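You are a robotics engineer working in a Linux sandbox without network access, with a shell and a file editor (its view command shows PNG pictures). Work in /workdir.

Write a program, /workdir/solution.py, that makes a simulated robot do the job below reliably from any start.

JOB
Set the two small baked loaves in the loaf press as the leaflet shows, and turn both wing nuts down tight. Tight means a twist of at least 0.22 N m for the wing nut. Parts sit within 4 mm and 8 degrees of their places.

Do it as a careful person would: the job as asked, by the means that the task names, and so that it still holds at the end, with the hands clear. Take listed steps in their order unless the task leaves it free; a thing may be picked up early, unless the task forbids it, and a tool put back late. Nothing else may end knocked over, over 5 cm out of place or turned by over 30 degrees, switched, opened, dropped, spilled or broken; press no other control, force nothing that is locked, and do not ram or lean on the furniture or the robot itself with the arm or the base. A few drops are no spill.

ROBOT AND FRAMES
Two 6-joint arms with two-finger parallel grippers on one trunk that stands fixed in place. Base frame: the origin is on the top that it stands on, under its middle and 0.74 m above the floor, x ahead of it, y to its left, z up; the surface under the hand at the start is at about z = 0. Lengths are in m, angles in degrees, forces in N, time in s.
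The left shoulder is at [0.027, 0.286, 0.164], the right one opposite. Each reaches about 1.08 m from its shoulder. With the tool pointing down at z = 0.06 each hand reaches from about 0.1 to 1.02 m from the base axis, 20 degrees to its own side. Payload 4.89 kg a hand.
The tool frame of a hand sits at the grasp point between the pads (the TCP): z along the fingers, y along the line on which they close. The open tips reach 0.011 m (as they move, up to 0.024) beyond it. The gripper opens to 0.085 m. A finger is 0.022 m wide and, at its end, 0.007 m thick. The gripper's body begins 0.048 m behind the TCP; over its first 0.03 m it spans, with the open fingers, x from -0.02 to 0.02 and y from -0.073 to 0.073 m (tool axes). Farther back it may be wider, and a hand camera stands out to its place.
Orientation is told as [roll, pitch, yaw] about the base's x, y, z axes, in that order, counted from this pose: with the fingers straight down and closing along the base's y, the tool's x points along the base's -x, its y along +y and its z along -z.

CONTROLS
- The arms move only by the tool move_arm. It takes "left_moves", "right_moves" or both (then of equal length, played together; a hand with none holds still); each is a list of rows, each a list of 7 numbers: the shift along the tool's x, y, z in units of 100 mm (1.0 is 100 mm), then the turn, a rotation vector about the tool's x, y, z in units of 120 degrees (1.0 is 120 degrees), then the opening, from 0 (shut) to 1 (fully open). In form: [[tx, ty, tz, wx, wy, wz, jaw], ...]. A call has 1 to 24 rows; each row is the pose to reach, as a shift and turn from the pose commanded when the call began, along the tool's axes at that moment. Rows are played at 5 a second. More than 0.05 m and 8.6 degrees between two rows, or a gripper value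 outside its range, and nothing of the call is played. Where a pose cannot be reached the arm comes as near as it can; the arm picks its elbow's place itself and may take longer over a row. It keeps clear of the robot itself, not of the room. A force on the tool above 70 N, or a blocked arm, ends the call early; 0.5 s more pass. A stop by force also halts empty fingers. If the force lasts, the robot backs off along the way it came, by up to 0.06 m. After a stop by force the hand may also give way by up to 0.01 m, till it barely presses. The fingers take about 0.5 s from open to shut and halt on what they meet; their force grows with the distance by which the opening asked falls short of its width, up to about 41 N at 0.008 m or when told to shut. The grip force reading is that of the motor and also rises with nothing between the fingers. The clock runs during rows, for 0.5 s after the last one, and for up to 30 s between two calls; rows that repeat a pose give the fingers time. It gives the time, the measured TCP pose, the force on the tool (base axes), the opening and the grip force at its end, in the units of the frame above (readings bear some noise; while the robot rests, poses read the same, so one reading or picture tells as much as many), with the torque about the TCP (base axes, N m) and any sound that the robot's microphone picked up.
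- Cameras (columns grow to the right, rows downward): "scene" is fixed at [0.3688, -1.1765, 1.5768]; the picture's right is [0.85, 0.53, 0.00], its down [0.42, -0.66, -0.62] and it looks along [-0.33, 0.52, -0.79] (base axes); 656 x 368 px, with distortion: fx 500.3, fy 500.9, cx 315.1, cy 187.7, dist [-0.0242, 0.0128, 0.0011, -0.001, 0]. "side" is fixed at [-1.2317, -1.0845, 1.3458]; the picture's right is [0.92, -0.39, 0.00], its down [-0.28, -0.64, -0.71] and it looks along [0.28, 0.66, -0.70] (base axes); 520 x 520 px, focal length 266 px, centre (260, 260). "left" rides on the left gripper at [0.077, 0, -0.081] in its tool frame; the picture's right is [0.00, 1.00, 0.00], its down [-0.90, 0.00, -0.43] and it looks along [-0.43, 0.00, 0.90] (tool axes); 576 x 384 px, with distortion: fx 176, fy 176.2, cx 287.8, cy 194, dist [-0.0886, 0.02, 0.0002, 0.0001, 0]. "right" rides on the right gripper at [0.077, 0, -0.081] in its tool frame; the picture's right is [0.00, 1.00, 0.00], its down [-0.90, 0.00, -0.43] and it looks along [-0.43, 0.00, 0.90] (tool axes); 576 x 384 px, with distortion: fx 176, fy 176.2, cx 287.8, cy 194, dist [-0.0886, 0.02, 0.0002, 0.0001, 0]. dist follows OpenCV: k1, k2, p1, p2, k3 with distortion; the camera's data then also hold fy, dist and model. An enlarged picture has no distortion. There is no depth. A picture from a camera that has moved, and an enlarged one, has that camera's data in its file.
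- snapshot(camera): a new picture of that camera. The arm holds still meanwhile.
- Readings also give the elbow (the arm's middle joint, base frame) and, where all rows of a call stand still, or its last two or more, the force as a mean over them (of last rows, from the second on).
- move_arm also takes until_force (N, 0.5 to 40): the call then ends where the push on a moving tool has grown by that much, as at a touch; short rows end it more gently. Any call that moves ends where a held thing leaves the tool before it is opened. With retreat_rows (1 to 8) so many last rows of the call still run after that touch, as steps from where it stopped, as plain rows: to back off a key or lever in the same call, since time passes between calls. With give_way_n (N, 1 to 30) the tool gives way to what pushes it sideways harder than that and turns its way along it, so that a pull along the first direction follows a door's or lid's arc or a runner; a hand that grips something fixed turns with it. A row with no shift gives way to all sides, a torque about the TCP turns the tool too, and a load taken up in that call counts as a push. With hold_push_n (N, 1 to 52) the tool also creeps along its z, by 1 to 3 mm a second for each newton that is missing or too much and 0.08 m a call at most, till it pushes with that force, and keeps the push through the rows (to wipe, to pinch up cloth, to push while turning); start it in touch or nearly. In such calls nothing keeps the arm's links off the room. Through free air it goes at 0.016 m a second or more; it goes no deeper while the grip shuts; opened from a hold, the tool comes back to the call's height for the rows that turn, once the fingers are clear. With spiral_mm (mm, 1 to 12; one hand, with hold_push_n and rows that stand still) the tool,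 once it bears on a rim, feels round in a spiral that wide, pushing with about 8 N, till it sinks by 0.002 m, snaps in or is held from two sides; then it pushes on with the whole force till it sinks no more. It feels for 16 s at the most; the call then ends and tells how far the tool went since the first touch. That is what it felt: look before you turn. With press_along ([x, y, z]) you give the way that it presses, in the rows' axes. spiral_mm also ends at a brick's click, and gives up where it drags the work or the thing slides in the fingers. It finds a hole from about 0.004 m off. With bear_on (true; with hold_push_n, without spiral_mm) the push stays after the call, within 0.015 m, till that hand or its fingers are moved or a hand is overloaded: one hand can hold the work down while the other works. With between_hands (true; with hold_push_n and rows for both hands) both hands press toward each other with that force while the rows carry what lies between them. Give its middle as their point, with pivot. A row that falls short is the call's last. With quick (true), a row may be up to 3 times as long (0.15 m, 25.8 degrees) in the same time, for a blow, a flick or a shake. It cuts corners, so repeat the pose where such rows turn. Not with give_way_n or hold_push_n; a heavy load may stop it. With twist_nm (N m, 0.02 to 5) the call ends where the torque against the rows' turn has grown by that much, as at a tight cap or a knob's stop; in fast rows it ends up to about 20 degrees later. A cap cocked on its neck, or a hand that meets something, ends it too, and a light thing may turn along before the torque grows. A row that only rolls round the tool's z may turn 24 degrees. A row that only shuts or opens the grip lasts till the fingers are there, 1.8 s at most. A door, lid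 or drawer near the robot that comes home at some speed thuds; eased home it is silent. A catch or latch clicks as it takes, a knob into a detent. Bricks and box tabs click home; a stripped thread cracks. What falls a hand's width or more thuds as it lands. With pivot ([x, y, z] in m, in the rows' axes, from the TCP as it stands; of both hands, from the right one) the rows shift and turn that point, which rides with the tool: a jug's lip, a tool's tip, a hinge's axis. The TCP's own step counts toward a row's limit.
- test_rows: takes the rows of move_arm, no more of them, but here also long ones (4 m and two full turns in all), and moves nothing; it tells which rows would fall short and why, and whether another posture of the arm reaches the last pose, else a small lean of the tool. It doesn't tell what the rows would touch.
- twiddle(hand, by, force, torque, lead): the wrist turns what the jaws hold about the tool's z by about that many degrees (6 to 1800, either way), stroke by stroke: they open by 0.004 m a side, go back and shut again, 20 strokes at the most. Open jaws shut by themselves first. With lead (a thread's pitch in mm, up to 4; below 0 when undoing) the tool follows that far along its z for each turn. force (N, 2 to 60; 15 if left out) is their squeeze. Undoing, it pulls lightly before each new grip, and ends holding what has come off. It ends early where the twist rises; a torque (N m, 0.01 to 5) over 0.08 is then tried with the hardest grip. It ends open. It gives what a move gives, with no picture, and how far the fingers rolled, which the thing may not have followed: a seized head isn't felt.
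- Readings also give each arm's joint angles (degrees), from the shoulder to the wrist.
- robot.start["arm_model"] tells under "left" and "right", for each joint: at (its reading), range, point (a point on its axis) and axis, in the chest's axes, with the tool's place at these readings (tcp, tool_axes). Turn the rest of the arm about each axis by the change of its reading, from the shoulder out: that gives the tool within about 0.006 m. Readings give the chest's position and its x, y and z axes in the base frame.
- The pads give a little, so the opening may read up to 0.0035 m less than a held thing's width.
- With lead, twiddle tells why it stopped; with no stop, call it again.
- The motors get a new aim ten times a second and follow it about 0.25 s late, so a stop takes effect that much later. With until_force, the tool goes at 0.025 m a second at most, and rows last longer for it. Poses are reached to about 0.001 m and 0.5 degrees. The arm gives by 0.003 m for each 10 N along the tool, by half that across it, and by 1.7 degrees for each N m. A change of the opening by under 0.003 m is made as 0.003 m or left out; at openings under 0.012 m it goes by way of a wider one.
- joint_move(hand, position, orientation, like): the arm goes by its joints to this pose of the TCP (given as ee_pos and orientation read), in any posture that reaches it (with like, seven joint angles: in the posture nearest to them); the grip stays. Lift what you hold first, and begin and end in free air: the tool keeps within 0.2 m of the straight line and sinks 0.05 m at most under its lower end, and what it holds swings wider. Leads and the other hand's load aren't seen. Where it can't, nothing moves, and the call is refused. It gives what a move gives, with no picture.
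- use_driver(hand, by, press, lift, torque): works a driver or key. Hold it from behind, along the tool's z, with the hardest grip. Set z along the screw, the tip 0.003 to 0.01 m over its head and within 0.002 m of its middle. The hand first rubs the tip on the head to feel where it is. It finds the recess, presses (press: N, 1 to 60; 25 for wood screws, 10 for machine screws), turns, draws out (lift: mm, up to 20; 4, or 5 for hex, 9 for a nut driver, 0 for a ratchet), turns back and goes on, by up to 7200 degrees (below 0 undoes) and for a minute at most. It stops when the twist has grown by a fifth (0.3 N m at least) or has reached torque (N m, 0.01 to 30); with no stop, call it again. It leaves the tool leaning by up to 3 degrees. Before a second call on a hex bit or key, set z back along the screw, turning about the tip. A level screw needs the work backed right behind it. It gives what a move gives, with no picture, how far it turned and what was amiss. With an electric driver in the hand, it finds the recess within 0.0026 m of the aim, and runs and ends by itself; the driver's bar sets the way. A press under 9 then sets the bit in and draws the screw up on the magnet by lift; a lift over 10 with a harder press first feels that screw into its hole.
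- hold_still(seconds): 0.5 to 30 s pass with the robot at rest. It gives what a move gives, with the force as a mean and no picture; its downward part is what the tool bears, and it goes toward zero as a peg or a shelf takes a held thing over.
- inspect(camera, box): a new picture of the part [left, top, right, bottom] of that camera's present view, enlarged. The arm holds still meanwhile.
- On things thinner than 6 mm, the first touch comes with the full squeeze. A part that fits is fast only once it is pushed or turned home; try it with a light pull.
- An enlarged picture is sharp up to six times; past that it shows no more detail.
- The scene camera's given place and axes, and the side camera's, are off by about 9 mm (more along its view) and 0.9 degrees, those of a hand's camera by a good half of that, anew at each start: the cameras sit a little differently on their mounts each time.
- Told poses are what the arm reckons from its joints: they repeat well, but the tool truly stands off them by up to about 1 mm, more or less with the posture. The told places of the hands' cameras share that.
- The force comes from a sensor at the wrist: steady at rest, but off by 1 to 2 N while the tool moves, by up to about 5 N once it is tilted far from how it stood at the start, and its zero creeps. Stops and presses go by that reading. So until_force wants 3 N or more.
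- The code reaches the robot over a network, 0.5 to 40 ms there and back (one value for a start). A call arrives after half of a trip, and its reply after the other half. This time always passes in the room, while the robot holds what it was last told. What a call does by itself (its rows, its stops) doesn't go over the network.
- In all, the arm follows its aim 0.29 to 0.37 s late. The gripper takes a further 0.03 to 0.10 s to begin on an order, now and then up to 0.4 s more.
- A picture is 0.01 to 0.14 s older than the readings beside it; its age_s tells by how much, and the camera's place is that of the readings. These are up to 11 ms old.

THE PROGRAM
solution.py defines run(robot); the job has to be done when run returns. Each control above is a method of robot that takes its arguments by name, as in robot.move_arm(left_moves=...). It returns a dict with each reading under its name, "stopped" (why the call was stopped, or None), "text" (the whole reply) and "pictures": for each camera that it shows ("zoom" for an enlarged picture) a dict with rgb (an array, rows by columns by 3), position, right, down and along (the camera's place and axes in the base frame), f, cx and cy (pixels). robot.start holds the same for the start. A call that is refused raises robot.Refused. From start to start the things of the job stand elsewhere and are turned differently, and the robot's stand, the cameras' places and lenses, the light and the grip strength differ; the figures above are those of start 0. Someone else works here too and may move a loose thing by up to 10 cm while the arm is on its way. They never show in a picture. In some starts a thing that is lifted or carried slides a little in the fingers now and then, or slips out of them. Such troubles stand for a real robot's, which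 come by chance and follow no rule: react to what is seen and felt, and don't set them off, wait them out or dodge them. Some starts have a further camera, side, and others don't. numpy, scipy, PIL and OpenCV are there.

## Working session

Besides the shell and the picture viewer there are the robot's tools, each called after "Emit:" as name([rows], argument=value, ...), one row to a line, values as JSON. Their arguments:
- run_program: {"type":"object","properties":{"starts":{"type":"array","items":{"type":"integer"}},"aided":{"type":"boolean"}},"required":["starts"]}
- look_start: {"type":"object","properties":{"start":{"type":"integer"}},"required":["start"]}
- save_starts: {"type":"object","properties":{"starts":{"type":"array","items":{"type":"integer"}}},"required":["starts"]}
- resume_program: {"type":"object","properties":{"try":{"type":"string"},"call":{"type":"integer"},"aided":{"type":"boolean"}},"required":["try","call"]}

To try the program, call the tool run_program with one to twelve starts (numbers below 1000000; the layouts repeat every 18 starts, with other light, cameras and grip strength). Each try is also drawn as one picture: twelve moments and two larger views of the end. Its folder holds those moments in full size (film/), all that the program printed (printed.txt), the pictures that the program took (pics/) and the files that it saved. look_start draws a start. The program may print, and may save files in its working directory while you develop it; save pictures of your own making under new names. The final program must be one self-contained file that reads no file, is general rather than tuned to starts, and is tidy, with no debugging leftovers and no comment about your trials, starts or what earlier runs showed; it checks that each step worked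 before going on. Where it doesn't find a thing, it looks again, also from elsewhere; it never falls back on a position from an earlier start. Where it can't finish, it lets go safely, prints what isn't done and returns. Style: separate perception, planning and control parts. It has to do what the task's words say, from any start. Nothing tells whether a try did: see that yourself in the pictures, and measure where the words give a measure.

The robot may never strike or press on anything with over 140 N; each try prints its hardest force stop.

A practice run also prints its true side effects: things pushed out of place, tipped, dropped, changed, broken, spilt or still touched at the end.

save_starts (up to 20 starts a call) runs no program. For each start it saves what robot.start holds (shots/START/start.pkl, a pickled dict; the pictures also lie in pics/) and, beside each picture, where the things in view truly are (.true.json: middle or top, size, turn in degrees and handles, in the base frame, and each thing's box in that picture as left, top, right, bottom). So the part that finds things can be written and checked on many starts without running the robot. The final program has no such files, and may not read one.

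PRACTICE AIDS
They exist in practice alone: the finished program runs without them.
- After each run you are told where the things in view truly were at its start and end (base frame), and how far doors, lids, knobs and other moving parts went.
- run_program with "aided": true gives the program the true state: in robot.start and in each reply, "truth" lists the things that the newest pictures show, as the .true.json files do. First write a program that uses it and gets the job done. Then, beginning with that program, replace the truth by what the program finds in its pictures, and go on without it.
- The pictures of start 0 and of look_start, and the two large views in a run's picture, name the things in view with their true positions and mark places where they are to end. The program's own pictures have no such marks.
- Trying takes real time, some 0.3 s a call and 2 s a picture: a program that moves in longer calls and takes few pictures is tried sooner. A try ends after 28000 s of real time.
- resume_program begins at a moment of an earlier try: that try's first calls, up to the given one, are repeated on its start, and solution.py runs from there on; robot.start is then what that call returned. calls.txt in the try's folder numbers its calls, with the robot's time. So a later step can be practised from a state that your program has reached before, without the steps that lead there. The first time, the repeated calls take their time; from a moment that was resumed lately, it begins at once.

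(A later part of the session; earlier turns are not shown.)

```bash
cd /workdir && wc -l src/* dev/*.py
```

```text
   127 src/a_geometry.py
   308 src/b_edges.py
    98 src/c_shapes.py
   100 src/d_kinds.py
   216 src/e_finder.py
    32 src/f_scene.py
   108 src/l_grips.py
    92 src/m_kinematics.py
    89 src/n_room.py
    28 src/o_paths.py
   214 src/p_planner.py
   125 src/s_arms.py
    38 src/t_mover.py
   121 src/u_surveyor.py
   188 src/v_handler.py
    44 src/w_screwing.py
    94 src/x_job.py
     8 dev/build.py
    73 dev/dv.py
    17 dev/e1.py
    30 dev/e2.py
    50 dev/e3.py
    45 dev/e4.py
    41 dev/e5.py
    32 dev/e6.py
    24 dev/e7.py
    19 dev/e8.py
    10 dev/e9.py
    10 dev/ed.py
    26 dev/fl.py
    17 dev/logs.py
    52 dev/mock.py
    16 dev/mont.py
    25 dev/pics.py
    16 dev/rec.py
    28 dev/sv.py
    44 dev/trace.py
    53 dev/xlib.py
  2658 total
```

```bash
cd /workdir && cat src/a_geometry.py src/d_kinds.py src/l_grips.py
```

```text
import collections
import functools
import itertools
from dataclasses import dataclass, field

import cv2
import numpy as np
from scipy import ndimage
from scipy.linalg import block_diag
from scipy.spatial import ConvexHull
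from scipy.spatial.transform import Rotation

# ======================================================================================
# Geometry. Poses are 4 x 4 matrices, lengths are in metres and angles in degrees.
# ======================================================================================

MM = 0.001
EX, EY, EZ = np.eye(3)
HANDS = ("left", "right")
DOWN = np.diag([-1.0, 1.0, -1.0, 1.0])  # the tool with its fingers straight down
FULL_OPENING = 0.085
ROW_STEP, ROW_TURN = 0.04, 8.0


def unit(v):
    v = np.asarray(v, float)
    return v / np.maximum(np.linalg.norm(v, axis=-1, keepdims=True), 1e-12)


def pose(rotation=None, position=(0, 0, 0)):
    T = np.eye(4)
    if rotation is not None:
        T[:3, :3] = rotation
    T[:3, 3] = position
    return T


def shift(x=0.0, y=0.0, z=0.0):
    return pose(None, (x, y, z))


def spin(vector):
    """Rotation matrix of a rotation vector in radians."""
    return cv2.Rodrigues(np.asarray(vector, float))[0]


def turn(axis, degrees):
    return pose(spin(unit(axis) * np.radians(degrees)))


def rotation_vector(R):
    return Rotation.from_matrix(R[:3, :3]).as_rotvec()


def inverse(T):
    return pose(T[:3, :3].T, -T[:3, :3].T @ T[:3, 3])


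def transform(T, points):
    return np.asarray(points) @ T[:3, :3].T + T[:3, 3]


def moved(T, offset):
    return pose(T[:3, :3], T[:3, 3] + offset)


def nudged(T, step):
    """The pose shifted by step[:3] and turned about its own origin by step[3:] (radians)."""
    return pose(spin(step[3:]) @ T[:3, :3], T[:3, 3] + step[:3])


def difference(A, B):
    """The step that nudges pose B onto pose A."""
    return np.r_[A[:3, 3] - B[:3, 3], rotation_vector(A[:3, :3] @ B[:3, :3].T)]


def distance(A, B):
    return float(np.linalg.norm(A[:3, 3] - B[:3, 3]))


def angle(a, b):
    return np.degrees(np.arccos(np.clip(unit(a) @ unit(b), -1, 1)))


def turn_between(A, B):
    return np.degrees(np.linalg.norm(difference(A, B)[3:]))


def aligning(a, b):
    """The smallest rotation that takes direction a to direction b."""
    axis = np.cross(unit(a), unit(b))
    if np.linalg.norm(axis) < 1e-9:
        axis = np.cross(a, EX + 0.3 * EY)
    return turn(axis, angle(a, b))


def heading(direction):
    return np.degrees(np.arctan2(direction[1], direction[0]))


def string_of_balls(first, last, radius, count):
    """Rows of x, y, z and radius: balls evenly spaced from one centre to another."""
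    return np.c_[np.linspace(first, last, count), np.full(count, radius)]


def blend(A, B, shares):
    """Poses at the given shares of the straight way from A to B."""
    step = difference(B, A)
    return np.array([nudged(A, share * step) for share in shares])


class Solid:
    """A box with rounded upright edges, for keeping clear of; fully rounded it is a cylinder."""

    def __init__(self, frame, half, radius=0.0, margin=0.0):
        self.frame, self.half, self.radius, self.margin = frame, np.array(half, float), radius, margin
        extent = np.abs(frame[:3, :3]) @ self.half + margin
        self.low, self.high = frame[:3, 3] - extent, frame[:3, 3] + extent

    def at(self, T, margin=0.0):
        return Solid(T @ self.frame, self.half, self.radius, self.margin + margin)

    def distances(self, points):
        x, y, z = (np.abs((points - self.frame[:3, 3]) @ self.frame[:3, :3]) - self.half).T
        x, y = x + self.radius, y + self.radius
        side = np.hypot(np.maximum(x, 0), np.maximum(y, 0)) + np.minimum(np.maximum(x, y), 0) - self.radius
        return np.hypot(np.maximum(side, 0), np.maximum(z, 0)) + np.minimum(np.maximum(side, z), 0) - self.margin


def box_solid(length, width, bottom, top, x=0.0, y=0.0, radius=0.0):
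    return Solid(shift(x * MM, y * MM, (bottom + top) / 2 * MM), MM * np.array([length, width, top - bottom]) / 2, radius * MM)


def drum_solid(diameter, bottom, top, x=0.0):
    return box_solid(diameter, diameter, bottom, top, x, radius=diameter / 2)


@dataclass
class Rest:
    """A way in which a part can lie on a level floor."""
    tip: np.ndarray         # its turn from upright
    period: float           # the turn about the vertical that brings it to the same look
    usual: bool = True
    rolls: bool = False     # whether it may also have rolled about its own z
    raised: float = 0.0     # the height of a holder under it


@dataclass
class Kind:
    name: str
    count: int
    material: str
    shape: Shape
    solids: list
    rests: list
    turns: int              # how many turns about its z leave it looking the same
    flips: bool = False     # whether it is the same upside down
    yaw_step: float = 15.0  # how finely its turn has to be guessed before a fit
    walls: Shape = None     # what hides other things, if it is hollow

    def __post_init__(self):
        corners = self.shape.corners
        self.middle = (corners.min(0) + corners.max(0)) / 2
        self.radius = np.linalg.norm(corners - self.middle, axis=1).max()
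        self.skin = np.vstack([corners, self.shape.samples[:, :3]])
        flips = [np.eye(4), shift(z=2 * self.middle[2]) @ turn(EX, 180)][:1 + self.flips]
        self.symmetries = np.array([turn(EZ, 360 * k / self.turns) @ flip for flip in flips for k in range(self.turns)])

    def lying(self, rest, yaw):
        """Its pose in a rest with its middle at the origin."""
        return turn(EZ, yaw) @ rest.tip @ shift(*-self.middle)


UPRIGHT = np.eye(4)
BASE = Kind("base", 1, "blue", base_shape(),
            [box_solid(290, 100, 0, 22)] + [drum_solid(*size, x) for x in (-STUD_X, STUD_X)
                                            for size in ((15, 18, SHOULDER_Z), (8, SHOULDER_Z, STUD_TOP_Z))],
            [Rest(UPRIGHT, 180)], turns=2, yaw_step=3)
BAR = Kind("bar", 1, "wood", bar_shape(), [box_solid(284, 32, 0, 14)],
           [Rest(UPRIGHT, 180), Rest(turn(EX, 90), 180, usual=False)], turns=2, flips=True, yaw_step=2)
MOULD = Kind("mould", 2, "grey", mould_shape(),
             [box_solid(91.5, 2.5, 0, 54, y=y) for y in (-27.5, 27.5)]
             + [box_solid(2.5, 57.5, 0, 54, x=x) for x in (-44.5, 44.5)] + [box_solid(91.5, 57.5, 0, 3)],
             [Rest(UPRIGHT, 180), Rest(turn(EX, 90), 360, usual=False), Rest(turn(EY, 90), 360, usual=False),
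              Rest(turn(EX, 180), 180, usual=False)], turns=2, yaw_step=7.5, walls=mould_walls())
PLATE = Kind("plate", 2, "grey", plate_shape(), [box_solid(83, 49, 0, 8), drum_solid(16, 8, 29)],
             [Rest(UPRIGHT, 180), Rest(turn(EX, 131), 360, usual=False), Rest(turn(EY, 149), 360, usual=False)],
             turns=2, yaw_step=7.5)
LOAF = Kind("loaf", 2, "crust", Shape(3 * MM).add_solid(block(81, 47, 0, 40, inset=5.5), 5.5 * MM, creases=False),
            [box_solid(82, 48, 0, 40, radius=5)],
            [Rest(UPRIGHT, 180), Rest(turn(EX, 90), 180, usual=False), Rest(turn(EY, 90), 180, usual=False)],
            turns=2, flips=True, yaw_step=7.5)
SPACER = Kind("spacer", 2, "wood", tube_shape(32, 17.3, 30, 2.5 * MM), [drum_solid(32, 0, 30)],
              [Rest(UPRIGHT, 0), Rest(turn(EX, 90), 180, rolls=True)], turns=24, flips=True, yaw_step=22.5)
WASHER = Kind("washer", 2, "grey", tube_shape(24, 8.8, 4, 2 * MM), [drum_solid(24, 0, 4)],
              [Rest(UPRIGHT, 0, raised=8 * MM), Rest(UPRIGHT, 0)], turns=24, flips=True)
NUT = Kind("wing nut", 2, "grey", nut_shape(), [drum_solid(17, 0, 12), box_solid(42, 3.7, 4, 21)],
           [Rest(UPRIGHT, 180), Rest(turn(EX, 90), 360, rolls=True), Rest(turn(EX, 130), 360, usual=False)],
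           turns=2, yaw_step=20)
KINDS = (BASE, BAR, MOULD, PLATE, LOAF, SPACER, WASHER, NUT)

BOARD_SHAPE = Shape(12 * MM).add_solid(block(680, 310, 0, 12, inset=1), 1 * MM, creases=False)
BOARD_SOLID = box_solid(680, 310, 0, 12)
LEAFLET_SHAPE = Shape(12 * MM).add_solid(block(420, 326, -0.5, 0.5, y=163), creases=False)
LEAFLET_SOLID = box_solid(424, 332, -150, 4, y=163)
LEAFLET_BEHIND_BOARD = shift(y=0.164) @ turn(EX, 54)


@dataclass(eq=False)
class Thing:
    kind: Kind
    pose: np.ndarray
    placed: bool = False

    @property
    def middle(self):
        return transform(self.pose, self.kind.middle)

    def resting_belief(self):
        """How far a closer look may correct the pose of the part where it rests."""
        upright, lying = abs(self.pose[2, 2]) > 0.9995, abs(self.pose[2, 2]) < 0.03
        if upright or lying:
            return resting_belief(self.pose, True, lying and any(rest.rolls for rest in self.kind.rests), 3 * MM)
        return belief([3 * MM, 3 * MM, 0.4 * MM], [1.5, 1.5, 5])

    def solids(self, margin=0.0):
        return [solid.at(self.pose, margin) for solid in self.kind.solids]


# ======================================================================================
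# Planning: how each part is held, and where it belongs
# ======================================================================================

def finger_reach(gap):
    """How far the finger tips stand beyond the TCP at an opening."""
    return np.sqrt(0.0575 ** 2 - (gap / 2 - 0.0057) ** 2) - 0.033


@dataclass
class Grip:
    tool: np.ndarray  # the pose of the tool in the part's frame
    width: float
    cost: float = 0.0

    @property
    def lowest(self):
        """The height of the shut finger tips' lowest corner in the part's frame."""
        reach = finger_reach(self.width)
        return transform(self.tool, [(x, y * self.width, reach) for x in (-11 * MM, 11 * MM) for y in (-0.5, 0.5)])[:, 2].min()


def grips(width, height, inset, leans, across=(90,), along=0, cost=0.0):
    """Grips whose finger tips reach an inset past a point of the part, with the camera on either side.

    The jaws close at the angles `across` to the part's length, and the tool leans about that line.
    """
    tips = shift(z=inset * MM - finger_reach(width * MM))
    return [Grip(shift(along * MM, 0, height * MM) @ turn(EZ, way - 90) @ turn(EY, lean) @ DOWN @ turn(EZ, side) @ tips,
                 width * MM, cost + 0.3 * (side > 0 and lean > 0))
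            for way in across for lean in leans for side in (0, 180)]


GRIPS = {
    "base": grips(66, 20, 1.7, [0]),
    "mould": grips(57.5, 43, 10, [0, 15, 30]) + grips(57.5, 43, 10, [0, 15, 30], along=20, cost=0.6),
    "loaf": grips(47, 33, 8, [0]) + grips(47, 33, 8, [15, 30], cost=0.5),
    "plate": grips(16, 22, 8, [0, 20, 35], across=(90,)) + grips(16, 22, 8, [0, 20, 35], across=(0, 30, 60, 120, 150), cost=0.3),
    "spacer": grips(32, 20, 8, [0, 15, 30, 45, 60, 75, 90]),
    "bar": grips(32, 8, 5, [0], along=-20)[:1] + grips(32, 8, 5, [0, 15, 30], cost=1.0),
    "washer": grips(24, 2, 4.5, [0]) + grips(24, 2, 1.7, [0], cost=1.0) + grips(24, 2, 3.5, [15], cost=1.0),
    "wing nut": (grips(42, 16.8, 10.8, [0], across=(0,)) + grips(42, 16.8, 8, [20, 35], across=(0,))
                 + grips(42, 16.8, 8.1, [90], across=(0,)) + grips(42, 13.8, 5.4, [75], across=(0,))
                 + grips(42, 11, 3, [60], across=(0,), cost=0.5) + grips(42, 10, 0.5, [45], across=(0,), cost=1.5)),
}
SCREWING_GRIP = GRIPS["wing nut"][0]


@dataclass(eq=False)
class Seat:
    """The place of a part on the part that carries it. Heights count up from that place."""
    kind: Kind
    host: Thing
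    offset: np.ndarray
    entry: float                    # the height at which the part first meets its guide
    release: float = 0.0            # the height at which it is let go
    finger_floor: float = -np.inf   # the height below which the finger tips find no room
    firm: bool = True               # whether it may be pressed into place
    any_turn: bool = False          # whether the part's turn about its own z is of no matter
    ways: np.ndarray = None         # its allowed poses there, if not the upright ones
    thing: Thing = None             # the part that has been put there

    @property
    def pose(self):
        return self.offset if self.host is None else self.host.pose @ self.offset

    @property
    def variants(self):
        """All the poses, in the seat's frame, in which the part is rightly placed."""
        if self.ways is not None:
            return self.ways
        if self.any_turn and self.kind.turns < 24:
            return np.array([turn(EZ, yaw) for yaw in range(0, 360, 15)])
        return self.kind.symmetries

    def release_height(self, grip):
        return max(self.release, self.finger_floor - grip.lowest)


def mould_seat(base, side):
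    return Seat(MOULD, base, shift(side * SEAT_X * MM, 0, SEAT_Z * MM), entry=4 * MM)


def loaf_seat(mould):
    return Seat(LOAF, mould, shift(z=3 * MM), entry=51 * MM, finger_floor=53 * MM, firm=False)


def plate_seat(mould):
    return Seat(PLATE, mould, shift(z=43 * MM), entry=11 * MM, release=2 * MM, firm=False)


def spacer_seat(plate):
    return Seat(SPACER, plate, shift(z=8 * MM), entry=21 * MM, release=2.5 * MM, firm=False, any_turn=True)


def bar_seat(base):
    return Seat(BAR, base, shift(z=SHOULDER_Z * MM), entry=(STUD_TOP_Z - SHOULDER_Z) * MM)


def washer_seat(base, side):
    return Seat(WASHER, base, shift(side * STUD_X * MM, 0, 114 * MM), entry=(STUD_TOP_Z - 114) * MM, finger_floor=1.5 * MM, any_turn=True)


def nut_seat(base, side):
    """Where a wing nut rests on the first thread of a stud, before it is turned."""
    return Seat(NUT, base, shift(side * STUD_X * MM, 0, 125 * MM), entry=(STUD_TOP_Z - 125) * MM, release=1.5 * MM, any_turn=True)
```

```bash
cd /workdir && cat src/m_kinematics.py src/n_room.py src/o_paths.py
```

```text
# ======================================================================================
# Planning: the arms' kinematics and the room that they take
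# ======================================================================================

def spins(axis, radians):
    """Rotation matrices about one axis, for an array of angles."""
    K = np.cross(axis, np.eye(3)).T
    a = np.asarray(radians)[..., None, None]
    return np.eye(3) + np.sin(a) * K + (1 - np.cos(a)) * (K @ K)


def swing(axis, a, b):
    """The angles in radians about the axis that take directions a towards directions b."""
    return np.arctan2(np.cross(a, b) @ axis, (a * b).sum(-1) - (a @ axis) * (b @ axis))


def rotated(R, v):
    return (R @ np.asarray(v)[..., None])[..., 0]


class Kinematics:
    """Closed-form model of a six-joint arm with its elbow up, from the axes that the robot tells."""
    WRIST_BENDS = (20, 160)
    JOINT_MARGIN = 3.0

    def __init__(self, model, chest):
        self.joints = [i for i, axis in enumerate(model["axis"]) if np.any(axis)]
        self.rest = np.array(model["at"])[self.joints]
        self.limits = np.array(model["range"])[self.joints] + [self.JOINT_MARGIN, -self.JOINT_MARGIN]
        self.limits[4] = self.WRIST_BENDS
        self.points = transform(chest, np.array(model["point"])[self.joints])
        self.axes = unit(np.array(model["axis"])[self.joints] @ chest[:3, :3].T)
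        self.tool = chest @ pose(Rotation.from_matrix(np.array(model["tool_axes"]).T).as_matrix(), model["tcp"])
        self.wrist = self.points[4] + self.axes[4] * ((self.points[5] - self.points[4]) @ self.axes[4])
        self.link_of_ball, self.balls = self._link_balls()

    def _link_balls(self):
        foot, shoulder, elbow, hinge, knuckle = self.points[:5]
        inward = unit(knuckle - hinge)
        upper = elbow + inward * ((shoulder - elbow) @ inward)
        links = [(0, foot, shoulder, 0.07, 3), (1, shoulder, upper, 0.066, 9), (2, upper, elbow, 0.068, 3),
                 (2, elbow, hinge, 0.052, 9), (2, hinge - 0.015 * inward, knuckle, 0.05, 4),
                 (3, knuckle - 0.02 * unit(self.wrist - knuckle), self.wrist, 0.05, 4)]
        owners = np.concatenate([[link] * count for link, *_, count in links])
        return owners, np.vstack([string_of_balls(*link[1:]) for link in links])

    def motions(self, angles):
        """How each link has moved from its rest, for rows of joint angles: shape (rows, 6, 4, 4)."""
        turns = np.radians(np.atleast_2d(angles) - self.rest)
        chain = np.tile(np.eye(4), (len(turns), 6, 1, 1))
        for i in range(6):
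            R = spins(self.axes[i], turns[:, i])
            chain[:, i, :3, :3], chain[:, i, :3, 3] = R, self.points[i] - R @ self.points[i]
            if i:
                chain[:, i] = chain[:, i - 1] @ chain[:, i]
        return chain

    def poses(self, angles):
        return self.motions(angles)[:, 5] @ self.tool

    def link_centres(self, angles):
        motions = self.motions(angles)[:, self.link_of_ball]
        return rotated(motions[..., :3, :3], self.balls[:, :3]) + motions[..., :3, 3]

    def solve(self, poses):
        """Joint angles for a stack of tool poses, and which of them the arm reaches."""
        (foot, shoulder, elbow, hinge), (up, side, _, hinge_axis, bend_axis, roll_axis) = self.points[:4], self.axes
        motion = poses @ inverse(self.tool)
        R = motion[:, :3, :3]
        wrist = R @ self.wrist + motion[:, :3, 3] - foot
        height, offset = wrist @ up, (self.wrist - foot) @ side
        ahead = np.cross(side, up) * np.sign(np.cross(side, up) @ (self.wrist - foot))
        reach_squared = (wrist ** 2).sum(1) - height ** 2 - offset ** 2
        planar = np.sqrt(np.abs(reach_squared))[:, None] * ahead + offset * side + height[:, None] * up
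        pan = swing(up, planar, wrist)
        R = spins(up, -pan) @ R
        pitch = swing(side, bend_axis, np.cross(side, R @ roll_axis) * np.sign(np.cross(side, roll_axis) @ bend_axis))
        R = spins(side, -pitch) @ R
        bend = swing(bend_axis, roll_axis, R @ roll_axis)
        roll = swing(roll_axis, bend_axis, spins(bend_axis, -bend) @ R @ bend_axis)
        span = foot + planar - spins(side, pitch) @ (self.wrist - hinge) - shoulder
        upper, fore, span = (v - (v @ side)[..., None] * side for v in (elbow - shoulder, hinge - elbow, span))
        cosine = ((span ** 2).sum(1) - upper @ upper - fore @ fore) / (2 * np.linalg.norm(upper) * np.linalg.norm(fore))
        flex = np.arccos(np.clip(cosine, -1, 1)) - swing(side, upper, fore)
        lift = swing(side, upper + spins(side, flex) @ fore, span)
        turns = np.c_[pan, lift, flex, (pitch - lift - flex) * np.sign(hinge_axis @ side), bend, roll]
        middle = self.limits.mean(1)
        angles = (self.rest + np.degrees(turns) - middle + 180) % 360 - 180 + middle
        within = ((angles >= self.limits[:, 0]) & (angles <= self.limits[:, 1])).all(1)
        return angles, within & (reach_squared > 0.05 ** 2) & (np.abs(cosine) < 0.97)


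@functools.lru_cache(256)
def hand_balls(gap):
    """Balls that fill the gripper at an opening, in the tool frame: those of its body, then the fingers'."""
    y, z = gap / 2 / MM, finger_reach(gap) / MM
    body = [(0, 0, -120, 42), (0, 0, -155, 41), (0, 0, -190, 41), (0, 0, -225, 44), (0, 0, -260, 46),
            (80, 0, -99, 20), (52, 0, -115, 13), (-42, 0, -96, 18), (-42, 0, -112, 18),
            (0, 9, -68, 21), (0, -9, -68, 21), (0, 24, -88, 21), (0, -24, -88, 21)]
    finger = [(x, y + 3.5, z - back, 3.7) for x in (-7.5, 0, 7.5) for back in (3.7, 10, 17, 25, 33)]
    finger += [(x, y + out, z, 0) for x in (-10.5, 10.5) for out in (0, 7)]
    finger += [(0, y + 7, z - back, 7) for back in (13, 24, 35)]
    for x in (-1, 1):
        finger += list(string_of_balls((5 * x, y + 25, z - 51), (5 * x, 61, -85), 10, 4))
        finger += list(string_of_balls((11 * x, y + 9, z - 46), (11 * x, 13, -77), 9, 4))
    return MM * np.array(body), MM * np.vstack([finger, np.array(finger) * [1, -1, 1, 1]])


class Room:
    """The solids and balls that a moving arm has to keep clear of."""
    FAR = 0.03

    def __init__(self, solids, balls):
        self.solids, self.balls = solids, balls

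    def clearance(self, centres, radii, floor=0.0):
        """For each row of balls, its least distance from anything in the room, up to FAR."""
        gaps = np.minimum(centres[..., 2] - radii - floor, self.FAR)
        low, high = centres.min((0, 1)) - radii.max() - self.FAR, centres.max((0, 1)) + radii.max() + self.FAR
        radii = np.broadcast_to(radii, gaps.shape)
        for solid in self.solids:
            if (solid.low < high).all() and (solid.high > low).all():
                near = centres[..., 2] - radii < solid.high[2] + self.FAR
                gaps[near] = np.minimum(gaps[near], solid.distances(centres[near]) - radii[near])
        for ball in self.balls:
            if (ball[:3] - ball[3] < high).all() and (ball[:3] + ball[3] > low).all():
                gaps = np.minimum(gaps, np.linalg.norm(centres - ball[:3], axis=-1) - ball[3] - radii)
        return gaps.min(1)


def placed_balls(poses, balls):
    return np.einsum("nij,mj->nmi", poses[:, :3, :3], balls[:, :3]) + poses[:, None, :3, 3]


class Reach:
    """Tells where one arm can go in a room."""
    ARM_MARGIN = 8 * MM
    BODY_MARGIN = 2 * MM
    BLOCKED = -2 * MM

    def __init__(self, kinematics, room, floor):
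        self.kinematics, self.room = kinematics, room
        self.floor = floor  # the height that the hand and its load have to stay above

    def check(self, poses, gap, load=None):
        """Joint angles and clearances of a stack of tool poses; the clearance is -1 where out of reach."""
        arm = self.kinematics
        angles, reached = arm.solve(poses)
        clearance = np.where(reached, Room.FAR, -1.0)
        body, fingers = hand_balls(round(gap, 3))
        body = body + [0, 0, 0, self.BODY_MARGIN]
        for balls in (fingers, body, load):
            alive = clearance > self.BLOCKED
            if balls is not None and alive.any():
                gaps = self.room.clearance(placed_balls(poses[alive], balls), balls[:, 3], self.floor)
                clearance[alive] = np.minimum(clearance[alive], gaps)
        alive = clearance > self.BLOCKED
        if alive.any():
            links, radii = arm.link_centres(angles[alive]), arm.balls[:, 3] + self.ARM_MARGIN
            moving, inner = arm.link_of_ball > 0, np.flatnonzero(arm.link_of_ball < 3)[:-4]
            hand = np.vstack([body, fingers[::6]] + ([] if load is None else [load[::4]]))
            own = np.linalg.norm(placed_balls(poses[alive], hand)[:, :, None] - links[:, None, inner], axis=-1)
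            own = (own - hand[:, 3:] - radii[inner]).min((1, 2))
            clearance[alive] = np.minimum.reduce([clearance[alive], own, self.room.clearance(links[:, moving], radii[moving])])
        return angles, clearance


def arm_balls(kinematics, angles):
    """Balls that fill an arm and its open hand, in the base frame."""
    hand = np.vstack(hand_balls(FULL_OPENING))
    hand = hand[hand[:, 3] > 5 * MM]
    centres = np.vstack([kinematics.link_centres(angles)[0], placed_balls(kinematics.poses(angles), hand)[0]])
    return np.c_[centres, np.r_[kinematics.balls[:, 3], hand[:, 3]] + 15 * MM]


def load_balls(kind, in_hand):
    """Points all over a held part, in the tool frame."""
    _, kept = np.unique(np.round(kind.skin / (8 * MM)), axis=0, return_index=True)
    return np.c_[transform(in_hand, kind.skin[kept]), np.full(len(kept), 2 * MM)]


def eased(rows):
    """Shares of a way, row by row, that start and end at half speed."""
    steps = np.ones(int(np.ceil(max(rows, 1))) + 1)
    steps[[0, -1]] = 0.5
    return np.cumsum(steps) / steps.sum()


def straight(A, B, step=ROW_STEP):
    return list(blend(A, B, eased(max(distance(A, B) / step, turn_between(A, B) / ROW_TURN))))


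def by_joints(kinematics, first, last):
    """Rows of tool poses along the way on which all joints turn evenly."""
    probe = kinematics.poses(np.linspace(first, last, 13))
    rate = max(max(distance(A, B) / ROW_STEP, turn_between(A, B) / ROW_TURN) for A, B in zip(probe, probe[1:]))
    return list(kinematics.poses(first + (last - first) * eased(12 * rate)[:, None]))


def nearest_on_path(path, T):
    """The pose on a path of rows that is nearest to T."""
    best = []
    for A, B in zip(path, path[1:]):
        way, offset = (difference(end, A) * [1, 1, 1, 0.1, 0.1, 0.1] for end in (B, T))
        share = np.clip(offset @ way / max(way @ way, 1e-12), 0, 1)
        best.append((np.linalg.norm(offset - share * way), blend(A, B, [share])[0]))
    return min(best, key=lambda entry: entry[0])[1]
```

```bash
cd /workdir && cat src/p_planner.py src/s_arms.py
```

```text
PARKED = {"left": shift(0.38, 0.5, 0.33) @ turn(EZ, -90) @ DOWN, "right": shift(0.38, -0.5, 0.33) @ turn(EZ, 90) @ DOWN}
LOOSE_HEIGHT = 0.075  # no loose part but the base stands higher than this


def other(hand):
    return HANDS[hand == "left"]


class Router:
    """Plans collision-free ways for one arm at a time."""
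    WANTED, LEAST = 14 * MM, 3 * MM
    LIFTS = (0.0, 0.02, 0.05, 0.08, 0.12, 0.18, 0.26)

    def __init__(self, kinematics, scene):
        self.kinematics, self.scene = kinematics, scene

    def angles(self, hand, T):
        return self.kinematics[hand].solve(T[None])[0][0]

    def reach(self, hand, without=(), floor=0.0, other_pose=None):
        """The reach of a hand while the other one is at a pose, or parked."""
        idle = other(hand)
        balls = arm_balls(self.kinematics[idle], self.angles(idle, PARKED[idle] if other_pose is None else other_pose))
        return Reach(self.kinematics[hand], Room(self.scene.solids(without), balls), floor)

    def route(self, hand, poses, target, gap, floor, held=None, in_hand=None):
        """Rows that take a hand up, across above the floor height, and down to the target; or None."""
        arm, start = self.kinematics[hand], poses[hand]
        load = None if held is None else load_balls(held.kind, in_hand)
        low, high = (self.reach(hand, [held], level, poses[other(hand)]) for level in (0.0, floor))
        balls = np.vstack(hand_balls(round(gap, 3)) + (() if load is None else (load,)))
        lowest = (placed_balls(np.array([start, target]), balls)[..., 2] - balls[:, 3]).min(1)
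        upright_need = min(self.LEAST, low.check(start[None], gap, load)[1][0] - 2 * MM)
        best = (self.LEAST, None)
        for detour, lift in itertools.product((False, True), self.LIFTS):
            first, last = (moved(T, EZ * max(0.0, floor + self.WANTED + 2 * MM + lift - z)) for T, z in zip((start, target), lowest))
            upright = np.vstack([blend(start, first, np.linspace(0, 1, 12)), blend(last, target, np.linspace(0, 1, 12))])
            if low.check(upright, gap, load)[1].min() < max(upright_need, -0.05):
                continue
            stations = [self.angles(hand, T) for T in (first, last)]
            if detour:
                open_air = self.angles(hand, shift(0.4, PARKED[hand][1, 3] / 2, 0.25 + lift) @ DOWN)
                stations.insert(1, np.r_[open_air[:5], (stations[0][5] + stations[1][5]) / 2])
            legs = [by_joints(arm, *ends) for ends in zip(stations, stations[1:])]
            across = np.vstack([np.linspace(a, b, 4 * len(leg)) for a, b, leg in zip(stations, stations[1:], legs)])
            clearance = high.check(arm.poses(across), gap, load)[1]
            if clearance.min() > best[0]:
                legs = [straight(start, first)] * (distance(start, first) > MM) + legs
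                legs += [straight(last, target)] * (distance(last, target) > MM)
                best = (clearance.min(), [T for leg in legs for T in leg + leg[-1:]])
            if best[0] > min(self.WANTED, max(2 * self.LEAST, min(clearance[0], clearance[-1]) - MM)):
                break
        return best[1]


@dataclass
class Stance:
    """Where a hand takes or leaves a part, and the way up from there."""
    cost: float
    tool: np.ndarray
    variant: np.ndarray
    up: np.ndarray
    spare: float  # how much wider than the part the jaws open


@dataclass
class Transfer:
    thing: Thing
    seat: Seat
    hand: str
    grip: Grip
    pick: Stance
    place: Stance

    @property
    def cost(self):
        return self.grip.cost + self.pick.cost + self.place.cost


def levelled(kind, T):
    """A part's pose, but with a lying wing nut rolled so that its wings are level."""
    if kind is NUT and abs(T[2, 2]) < 0.5:
        return unspun(T, pose(np.c_[np.cross(EZ, T[:3, 2]) * np.sign(T[2, 1]), EY, EZ]))
    return T


def unspun(T, like):
    """The pose turned about its own z until its x is nearest to that of another pose."""
    return T @ turn(EZ, heading(T[:3, :3].T @ like[:3, 0]))


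class Planner:
    """Chooses the hand, the grip and the poses with which a part gets to its seat."""
    PICK_RISE, PLACE_RISE = 0.07, 0.025
    SPARES = ((14 * MM, 0.0), (7 * MM, 1.5))  # how much wider the jaws may open, at what cost
    RELEASE_SPARE = 9 * MM

    def __init__(self, router):
        self.router, self.scene = router, router.scene

    def _best_stance(self, reach, grip, frame, variants, spare, rise, up=None):
        """The handiest way to hold a part whose pose is any of the variants within a frame, or None."""
        tools = frame @ variants @ grip.tool
        usable = (tools[:, 2, 2] < 0.2) & (np.abs(tools[:, 2, 1]) < 0.6)
        if not usable.any():
            return None
        variants, tools = variants[usable], tools[usable]
        ups = unit(EZ - tools[:, 2:3, 1] * tools[:, :3, 1]) if up is None else np.tile(up, (len(tools), 1))
        costs = (np.degrees(np.arccos(np.clip(-tools[:, 2, 2], -1, 1))) / 40) ** 2
        costs += np.abs(tools[:, 1, 3] - reach.kinematics.points[0, 1]) ** 2
        tightest = np.full(len(tools), Room.FAR)
        opening = grip.width + spare
        for height, gap in ((0, grip.width), (0, opening), (10 * MM, opening), (0.5 * rise, opening), (rise, opening)):
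            alive = np.flatnonzero(np.isfinite(costs))
            if len(alive) == 0:
                return None
            poses = tools[alive]
            poses[:, :3, 3] += height * ups[alive]
            angles, clearance = reach.check(poses, gap)
            costs[alive] += 0.15 * ((angles[:, 4] - 90) / 60) ** 4 + 0.1 * (angles[:, 5] / 165) ** 8
            costs[alive[clearance < (1.5 * MM if height else -MM)]] = np.inf
            if height:
                tightest[alive] = np.minimum(tightest[alive], clearance)
        costs += 3 * np.clip(1 - tightest / (10 * MM), 0, 1) ** 2
        k = costs.argmin()
        return Stance(costs[k], tools[k], variants[k], ups[k], spare) if np.isfinite(costs[k]) else None

    def taking(self, reach, kind, T, grip):
        """The best stance for taking a part that rests at a pose."""
        for spare, cost in self.SPARES:
            stance = self._best_stance(reach, grip, levelled(kind, T), kind.symmetries, spare, self.PICK_RISE)
            if stance:
                stance.cost += cost
                return stance
        return None

    def leaving(self, reach, seat, grip):
        """The best stance for leaving a part at a seat."""
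        release = seat.release_height(grip)
        return self._best_stance(reach, grip, seat.pose @ shift(z=release), seat.variants, self.RELEASE_SPARE,
                                 seat.entry - release + self.PLACE_RISE, seat.pose[:3, 2])

    def transfers(self, thing, seats):
        """All the ways of bringing a part straight to one of the seats, the best first."""
        found = []
        for hand in HANDS:
            reach = self.router.reach(hand, [thing])
            for grip in GRIPS[thing.kind.name]:
                pick = self.taking(reach, thing.kind, thing.pose, grip)
                for seat in seats if pick else ():
                    place = self.leaving(reach, seat, grip)
                    if place:
                        found.append(Transfer(thing, seat, hand, grip, pick, place))
        return sorted(found, key=lambda transfer: transfer.cost)

    def spots(self, thing, rest, yaws, room):
        """Seats on the board with room round them for a part, the nearest to its present place first."""
        kind, half = thing.kind, BOARD_SOLID.half
        grid = np.array([(x, y, 2 * half[2]) for x in np.arange(-half[0], half[0], 0.01) for y in np.arange(-half[1], half[1], 0.01)])
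        solids, found = self.scene.solids([thing], board=False), []
        for yaw in yaws:
            lying = kind.lying(rest, yaw)
            points = load_balls(kind, lying)[:, :3]
            lying, points = moved(lying, -EZ * points[:, 2].min()), points[points[:, 2] < points[:, 2].min() + 0.03][::3]
            cells = grid[(np.abs(grid[:, :2]) + np.abs(points[:, :2]).max(0) < half[:2] + 0.1 * kind.radius).all(1)]
            outlines = transform(self.scene.board, cells[:, None] + points * [1, 1, 0] + 0.005 * EZ)
            gaps = np.min([solid.distances(outlines.reshape(-1, 3)) for solid in solids], 0).reshape(outlines.shape[:2]).min(1)
            turned = min(turn_between(self.scene.board @ lying @ symmetry, thing.pose) for symmetry in kind.symmetries)
            costs = np.linalg.norm(transform(self.scene.board, cells) - thing.middle, axis=1) / 0.1 + turned / 60
            costs += 4 * np.clip(1 - gaps / room, 0, 1) ** 2
            found += [(costs[k], cells[k], lying) for k in np.argsort(costs)[:40:10] if gaps[k] > 6 * MM]
        return [Seat(kind, None, self.scene.board @ shift(*cell), entry=0.0, release=0.5 * MM, any_turn=kind.turns > 2 or kind is NUT,
                     ways=lying @ kind.symmetries) for _, cell, lying in sorted(found, key=lambda entry: entry[0])]

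    def base_is_steady(self, base):
        """Whether the base lies level, with its studs over what carries it."""
        studs = transform(base.pose, [(side * STUD_X * MM, 0, 0) for side in (-1, 1)] + [(0, side * 0.03, 0) for side in (-1, 1)])
        return bool(np.abs(self.scene.ground().heights(studs) - studs[:, 2]).max() < 2.5 * MM)

    def steadying(self, base):
        """A transfer of the base to a level place close by, or None."""
        for seat in self.spots(base, BASE.rests[0], np.arange(0, 180, 7.5), 0.035)[:30]:
            found = self.transfers(base, [seat])
            if found and found[0].cost < 3:
                return found[0]
        return None

    def staging(self, thing, seats):
        """A transfer of a part to a free spot from which it can be brought to one of the seats, or None."""
        best = (np.inf, None)
        for rest in thing.kind.rests:
            if rest.usual and not rest.raised:
                for spot in self.spots(thing, rest, np.arange(0, max(rest.period, 1), 45), 0.09)[:8]:
                    stand_in = Thing(thing.kind, spot.pose @ spot.variants[0])
                    first = self.transfers(thing, [spot])
                    second = first and self.transfers(stand_in, seats)
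                    if second and first[0].cost + second[0].cost < best[0]:
                        best = (first[0].cost + second[0].cost, first[0])
        return best[1]

    def screwing(self, axis):
        """The hand, and the frame of the stud turned to where a free half turn of the tool begins; or None."""
        yaws, best = np.arange(0, -540, -15), (MM, None)
        for hand in HANDS:
            tools = np.array([axis @ turn(EZ, yaw) @ SCREWING_GRIP.tool for yaw in yaws])
            angles, clearance = self.router.reach(hand, self.scene.of_kind(NUT)).check(tools, SCREWING_GRIP.width + 12 * MM)
            for k in range(24):
                rolls = angles[k:k + 13, 5]
                if np.ptp(rolls) < 185:
                    ease = clearance[k:k + 13].min() - 1e-5 * np.abs(rolls).max() - 0.002 * distance(axis, PARKED[hand])
                    best = max(best, (ease, (hand, axis @ turn(EZ, yaws[k]))), key=lambda entry: entry[0])
        return best[1]


# ======================================================================================
# Control: moving the arms and taking pictures
# ======================================================================================

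class Arms:
    """Both arms. Keeps the latest readings, and the poses and openings that were commanded."""
    ROWS_PER_CALL = 20

    def __init__(self, robot):
        self.robot, self.reading = robot, robot.start
        self.aim = {hand: self.pose(hand) for hand in HANDS}
        self.opening = {hand: min(self.gap(hand), FULL_OPENING) for hand in HANDS}

    def pose(self, hand):
        rotation = Rotation.from_euler("xyz", self.reading[f"{hand}_orientation"], degrees=True).as_matrix()
        return pose(rotation, self.reading[f"{hand}_ee_pos"]) @ DOWN

    def angles(self, hand):
        return np.array(self.reading[f"{hand}_joint angles"])

    def gap(self, hand):
        return self.reading[f"{hand}_finger_gap"]

    def squeeze(self, hand):
        return self.reading[f"{hand}_grip_force"]

    def force(self, hand):
        return np.array(self.reading[f"{hand}_contact_force"])

    def torque(self, hand):
        return np.array(self.reading[f"{hand}_ft_torque"])

    def play(self, paths, **options):
        """Plays a list of tool poses for each given hand. Returns why it was stopped, or None."""
        length = max(len(path) for path in paths.values())
        paths = {hand: list(path) + [path[-1]] * (length - len(path)) for hand, path in paths.items()}
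        for part in np.array_split(np.arange(length), -(-length // self.ROWS_PER_CALL)):
            stopped = self._call({hand: [path[i] for i in part] for hand, path in paths.items()}, options)
            if stopped:
                return stopped
        return None

    def _call(self, paths, options):
        moves = {f"{hand}_moves": [self._row(hand, T) for T in path] for hand, path in paths.items()}
        self.reading = self.robot.move_arm(**moves, **options)
        stopped = self.reading["stopped"]
        for hand, path in paths.items():
            if stopped and "on the row's line" in stopped:
                self.aim[hand] = nearest_on_path([self.aim[hand]] + path, self.pose(hand))
            elif stopped or "hold_push_n" in options:
                self.aim[hand] = self.pose(hand)
            elif distance(self.pose(hand), path[-1]) > 12 * MM or turn_between(self.pose(hand), path[-1]) > 5:
                self.aim[hand], stopped = self.pose(hand), "the hand fell short"
            else:
                self.aim[hand] = path[-1]
        return stopped

    def _row(self, hand, T):
        step = inverse(self.aim[hand]) @ T
        row = np.r_[step[:3, 3] / 0.1, np.degrees(rotation_vector(step)) / 120, self.opening[hand] / FULL_OPENING]
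        return row.tolist()

    def go(self, hand, target, step=0.03, **options):
        """Moves the tool straight to a pose."""
        return self.play({hand: straight(self.aim[hand], target, step)}, **options)

    def set_jaws(self, hand, opening):
        self.opening[hand] = float(np.clip(opening, 0, FULL_OPENING))
        return self.play({hand: [self.aim[hand]]})

    def rest(self, seconds=0.5):
        self.reading = self.robot.hold_still(seconds=seconds)

    def settle(self, *hands):
        """Lets free hands come to rest, and corrects the record of their commanded poses."""
        self.rest()
        for hand in hands:
            self.aim[hand] = blend(self.aim[hand], self.pose(hand), [0.4])[0]


class HandCamera:
    """The camera on one hand, with the mount that places it on the tool."""
    SHARP_ZOOM = 6

    def __init__(self, arms, hand):
        self.arms, self.hand = arms, hand
        picture = arms.robot.start["pictures"][hand]
        self.size = np.array(picture["rgb"].shape[1::-1])
        self.lens = np.array([[picture["f"], 0, picture["cx"]], [0, picture.get("fy", picture["f"]), picture["cy"]], [0, 0, 1]])
        self.distortion = np.array(picture.get("dist", np.zeros(5)), float)
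        self.mount = inverse(arms.pose(hand)) @ pose(self._told_axes(picture), picture["position"])
        self.told_mount, self.green = self.mount, np.array(PLAIN_GREEN)

    @staticmethod
    def _told_axes(picture):
        return Rotation.from_matrix(np.array([picture["right"], picture["down"], picture["along"]]).T).as_matrix()

    def enlarge(self, middle, zoom):
        """A view of the part of the picture round a pixel."""
        half = self.size / 2 / np.clip(zoom, 1, self.SHARP_ZOOM)
        middle = np.clip(middle, half, self.size - half)
        box = np.round(np.r_[middle - half, middle + half]).astype(int).tolist()
        picture = self.arms.robot.inspect(camera=self.hand, box=box)["pictures"]["zoom"]
        tool = pose(self._told_axes(picture) @ self.told_mount[:3, :3].T, self.arms.pose(self.hand)[:3, 3])
        return View(picture["rgb"], picture["f"], (picture["cx"] - 0.5, picture["cy"] - 0.5), tool, self.mount)

    def _pixel_box(self, points, border):
        local = transform(inverse(self.arms.pose(self.hand) @ self.mount), points)
        local[:, 2] = np.maximum(local[:, 2], 0.02)
        local[:, :2] = np.clip(local[:, :2], -2 * local[:, 2:], 2 * local[:, 2:])
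        pixels = cv2.projectPoints(local, np.zeros(3), np.zeros(3), self.lens, self.distortion)[0][:, 0]
        return np.clip(pixels.min(0) - border, 0, self.size), np.clip(pixels.max(0) + border, 0, self.size)

    def look_at(self, points, tiles=1):
        """The most enlarged view that shows all the points, stitched from tiles x tiles pictures."""
        low, high = self._pixel_box(points, border=5)
        span = np.maximum(high - low, 1) / tiles
        zoom = (self.size / (span + 6 * (tiles > 1))).min()
        views = [self.enlarge(low + span * (np.array(place) + 0.5), zoom) for place in np.ndindex(tiles, tiles)]
        view = views[0] if tiles == 1 else stitched(views)
        view.green = self.green
        view.add_screen(hand_shape(round(self.arms.gap(self.hand), 3)), view.tool)
        return view
```

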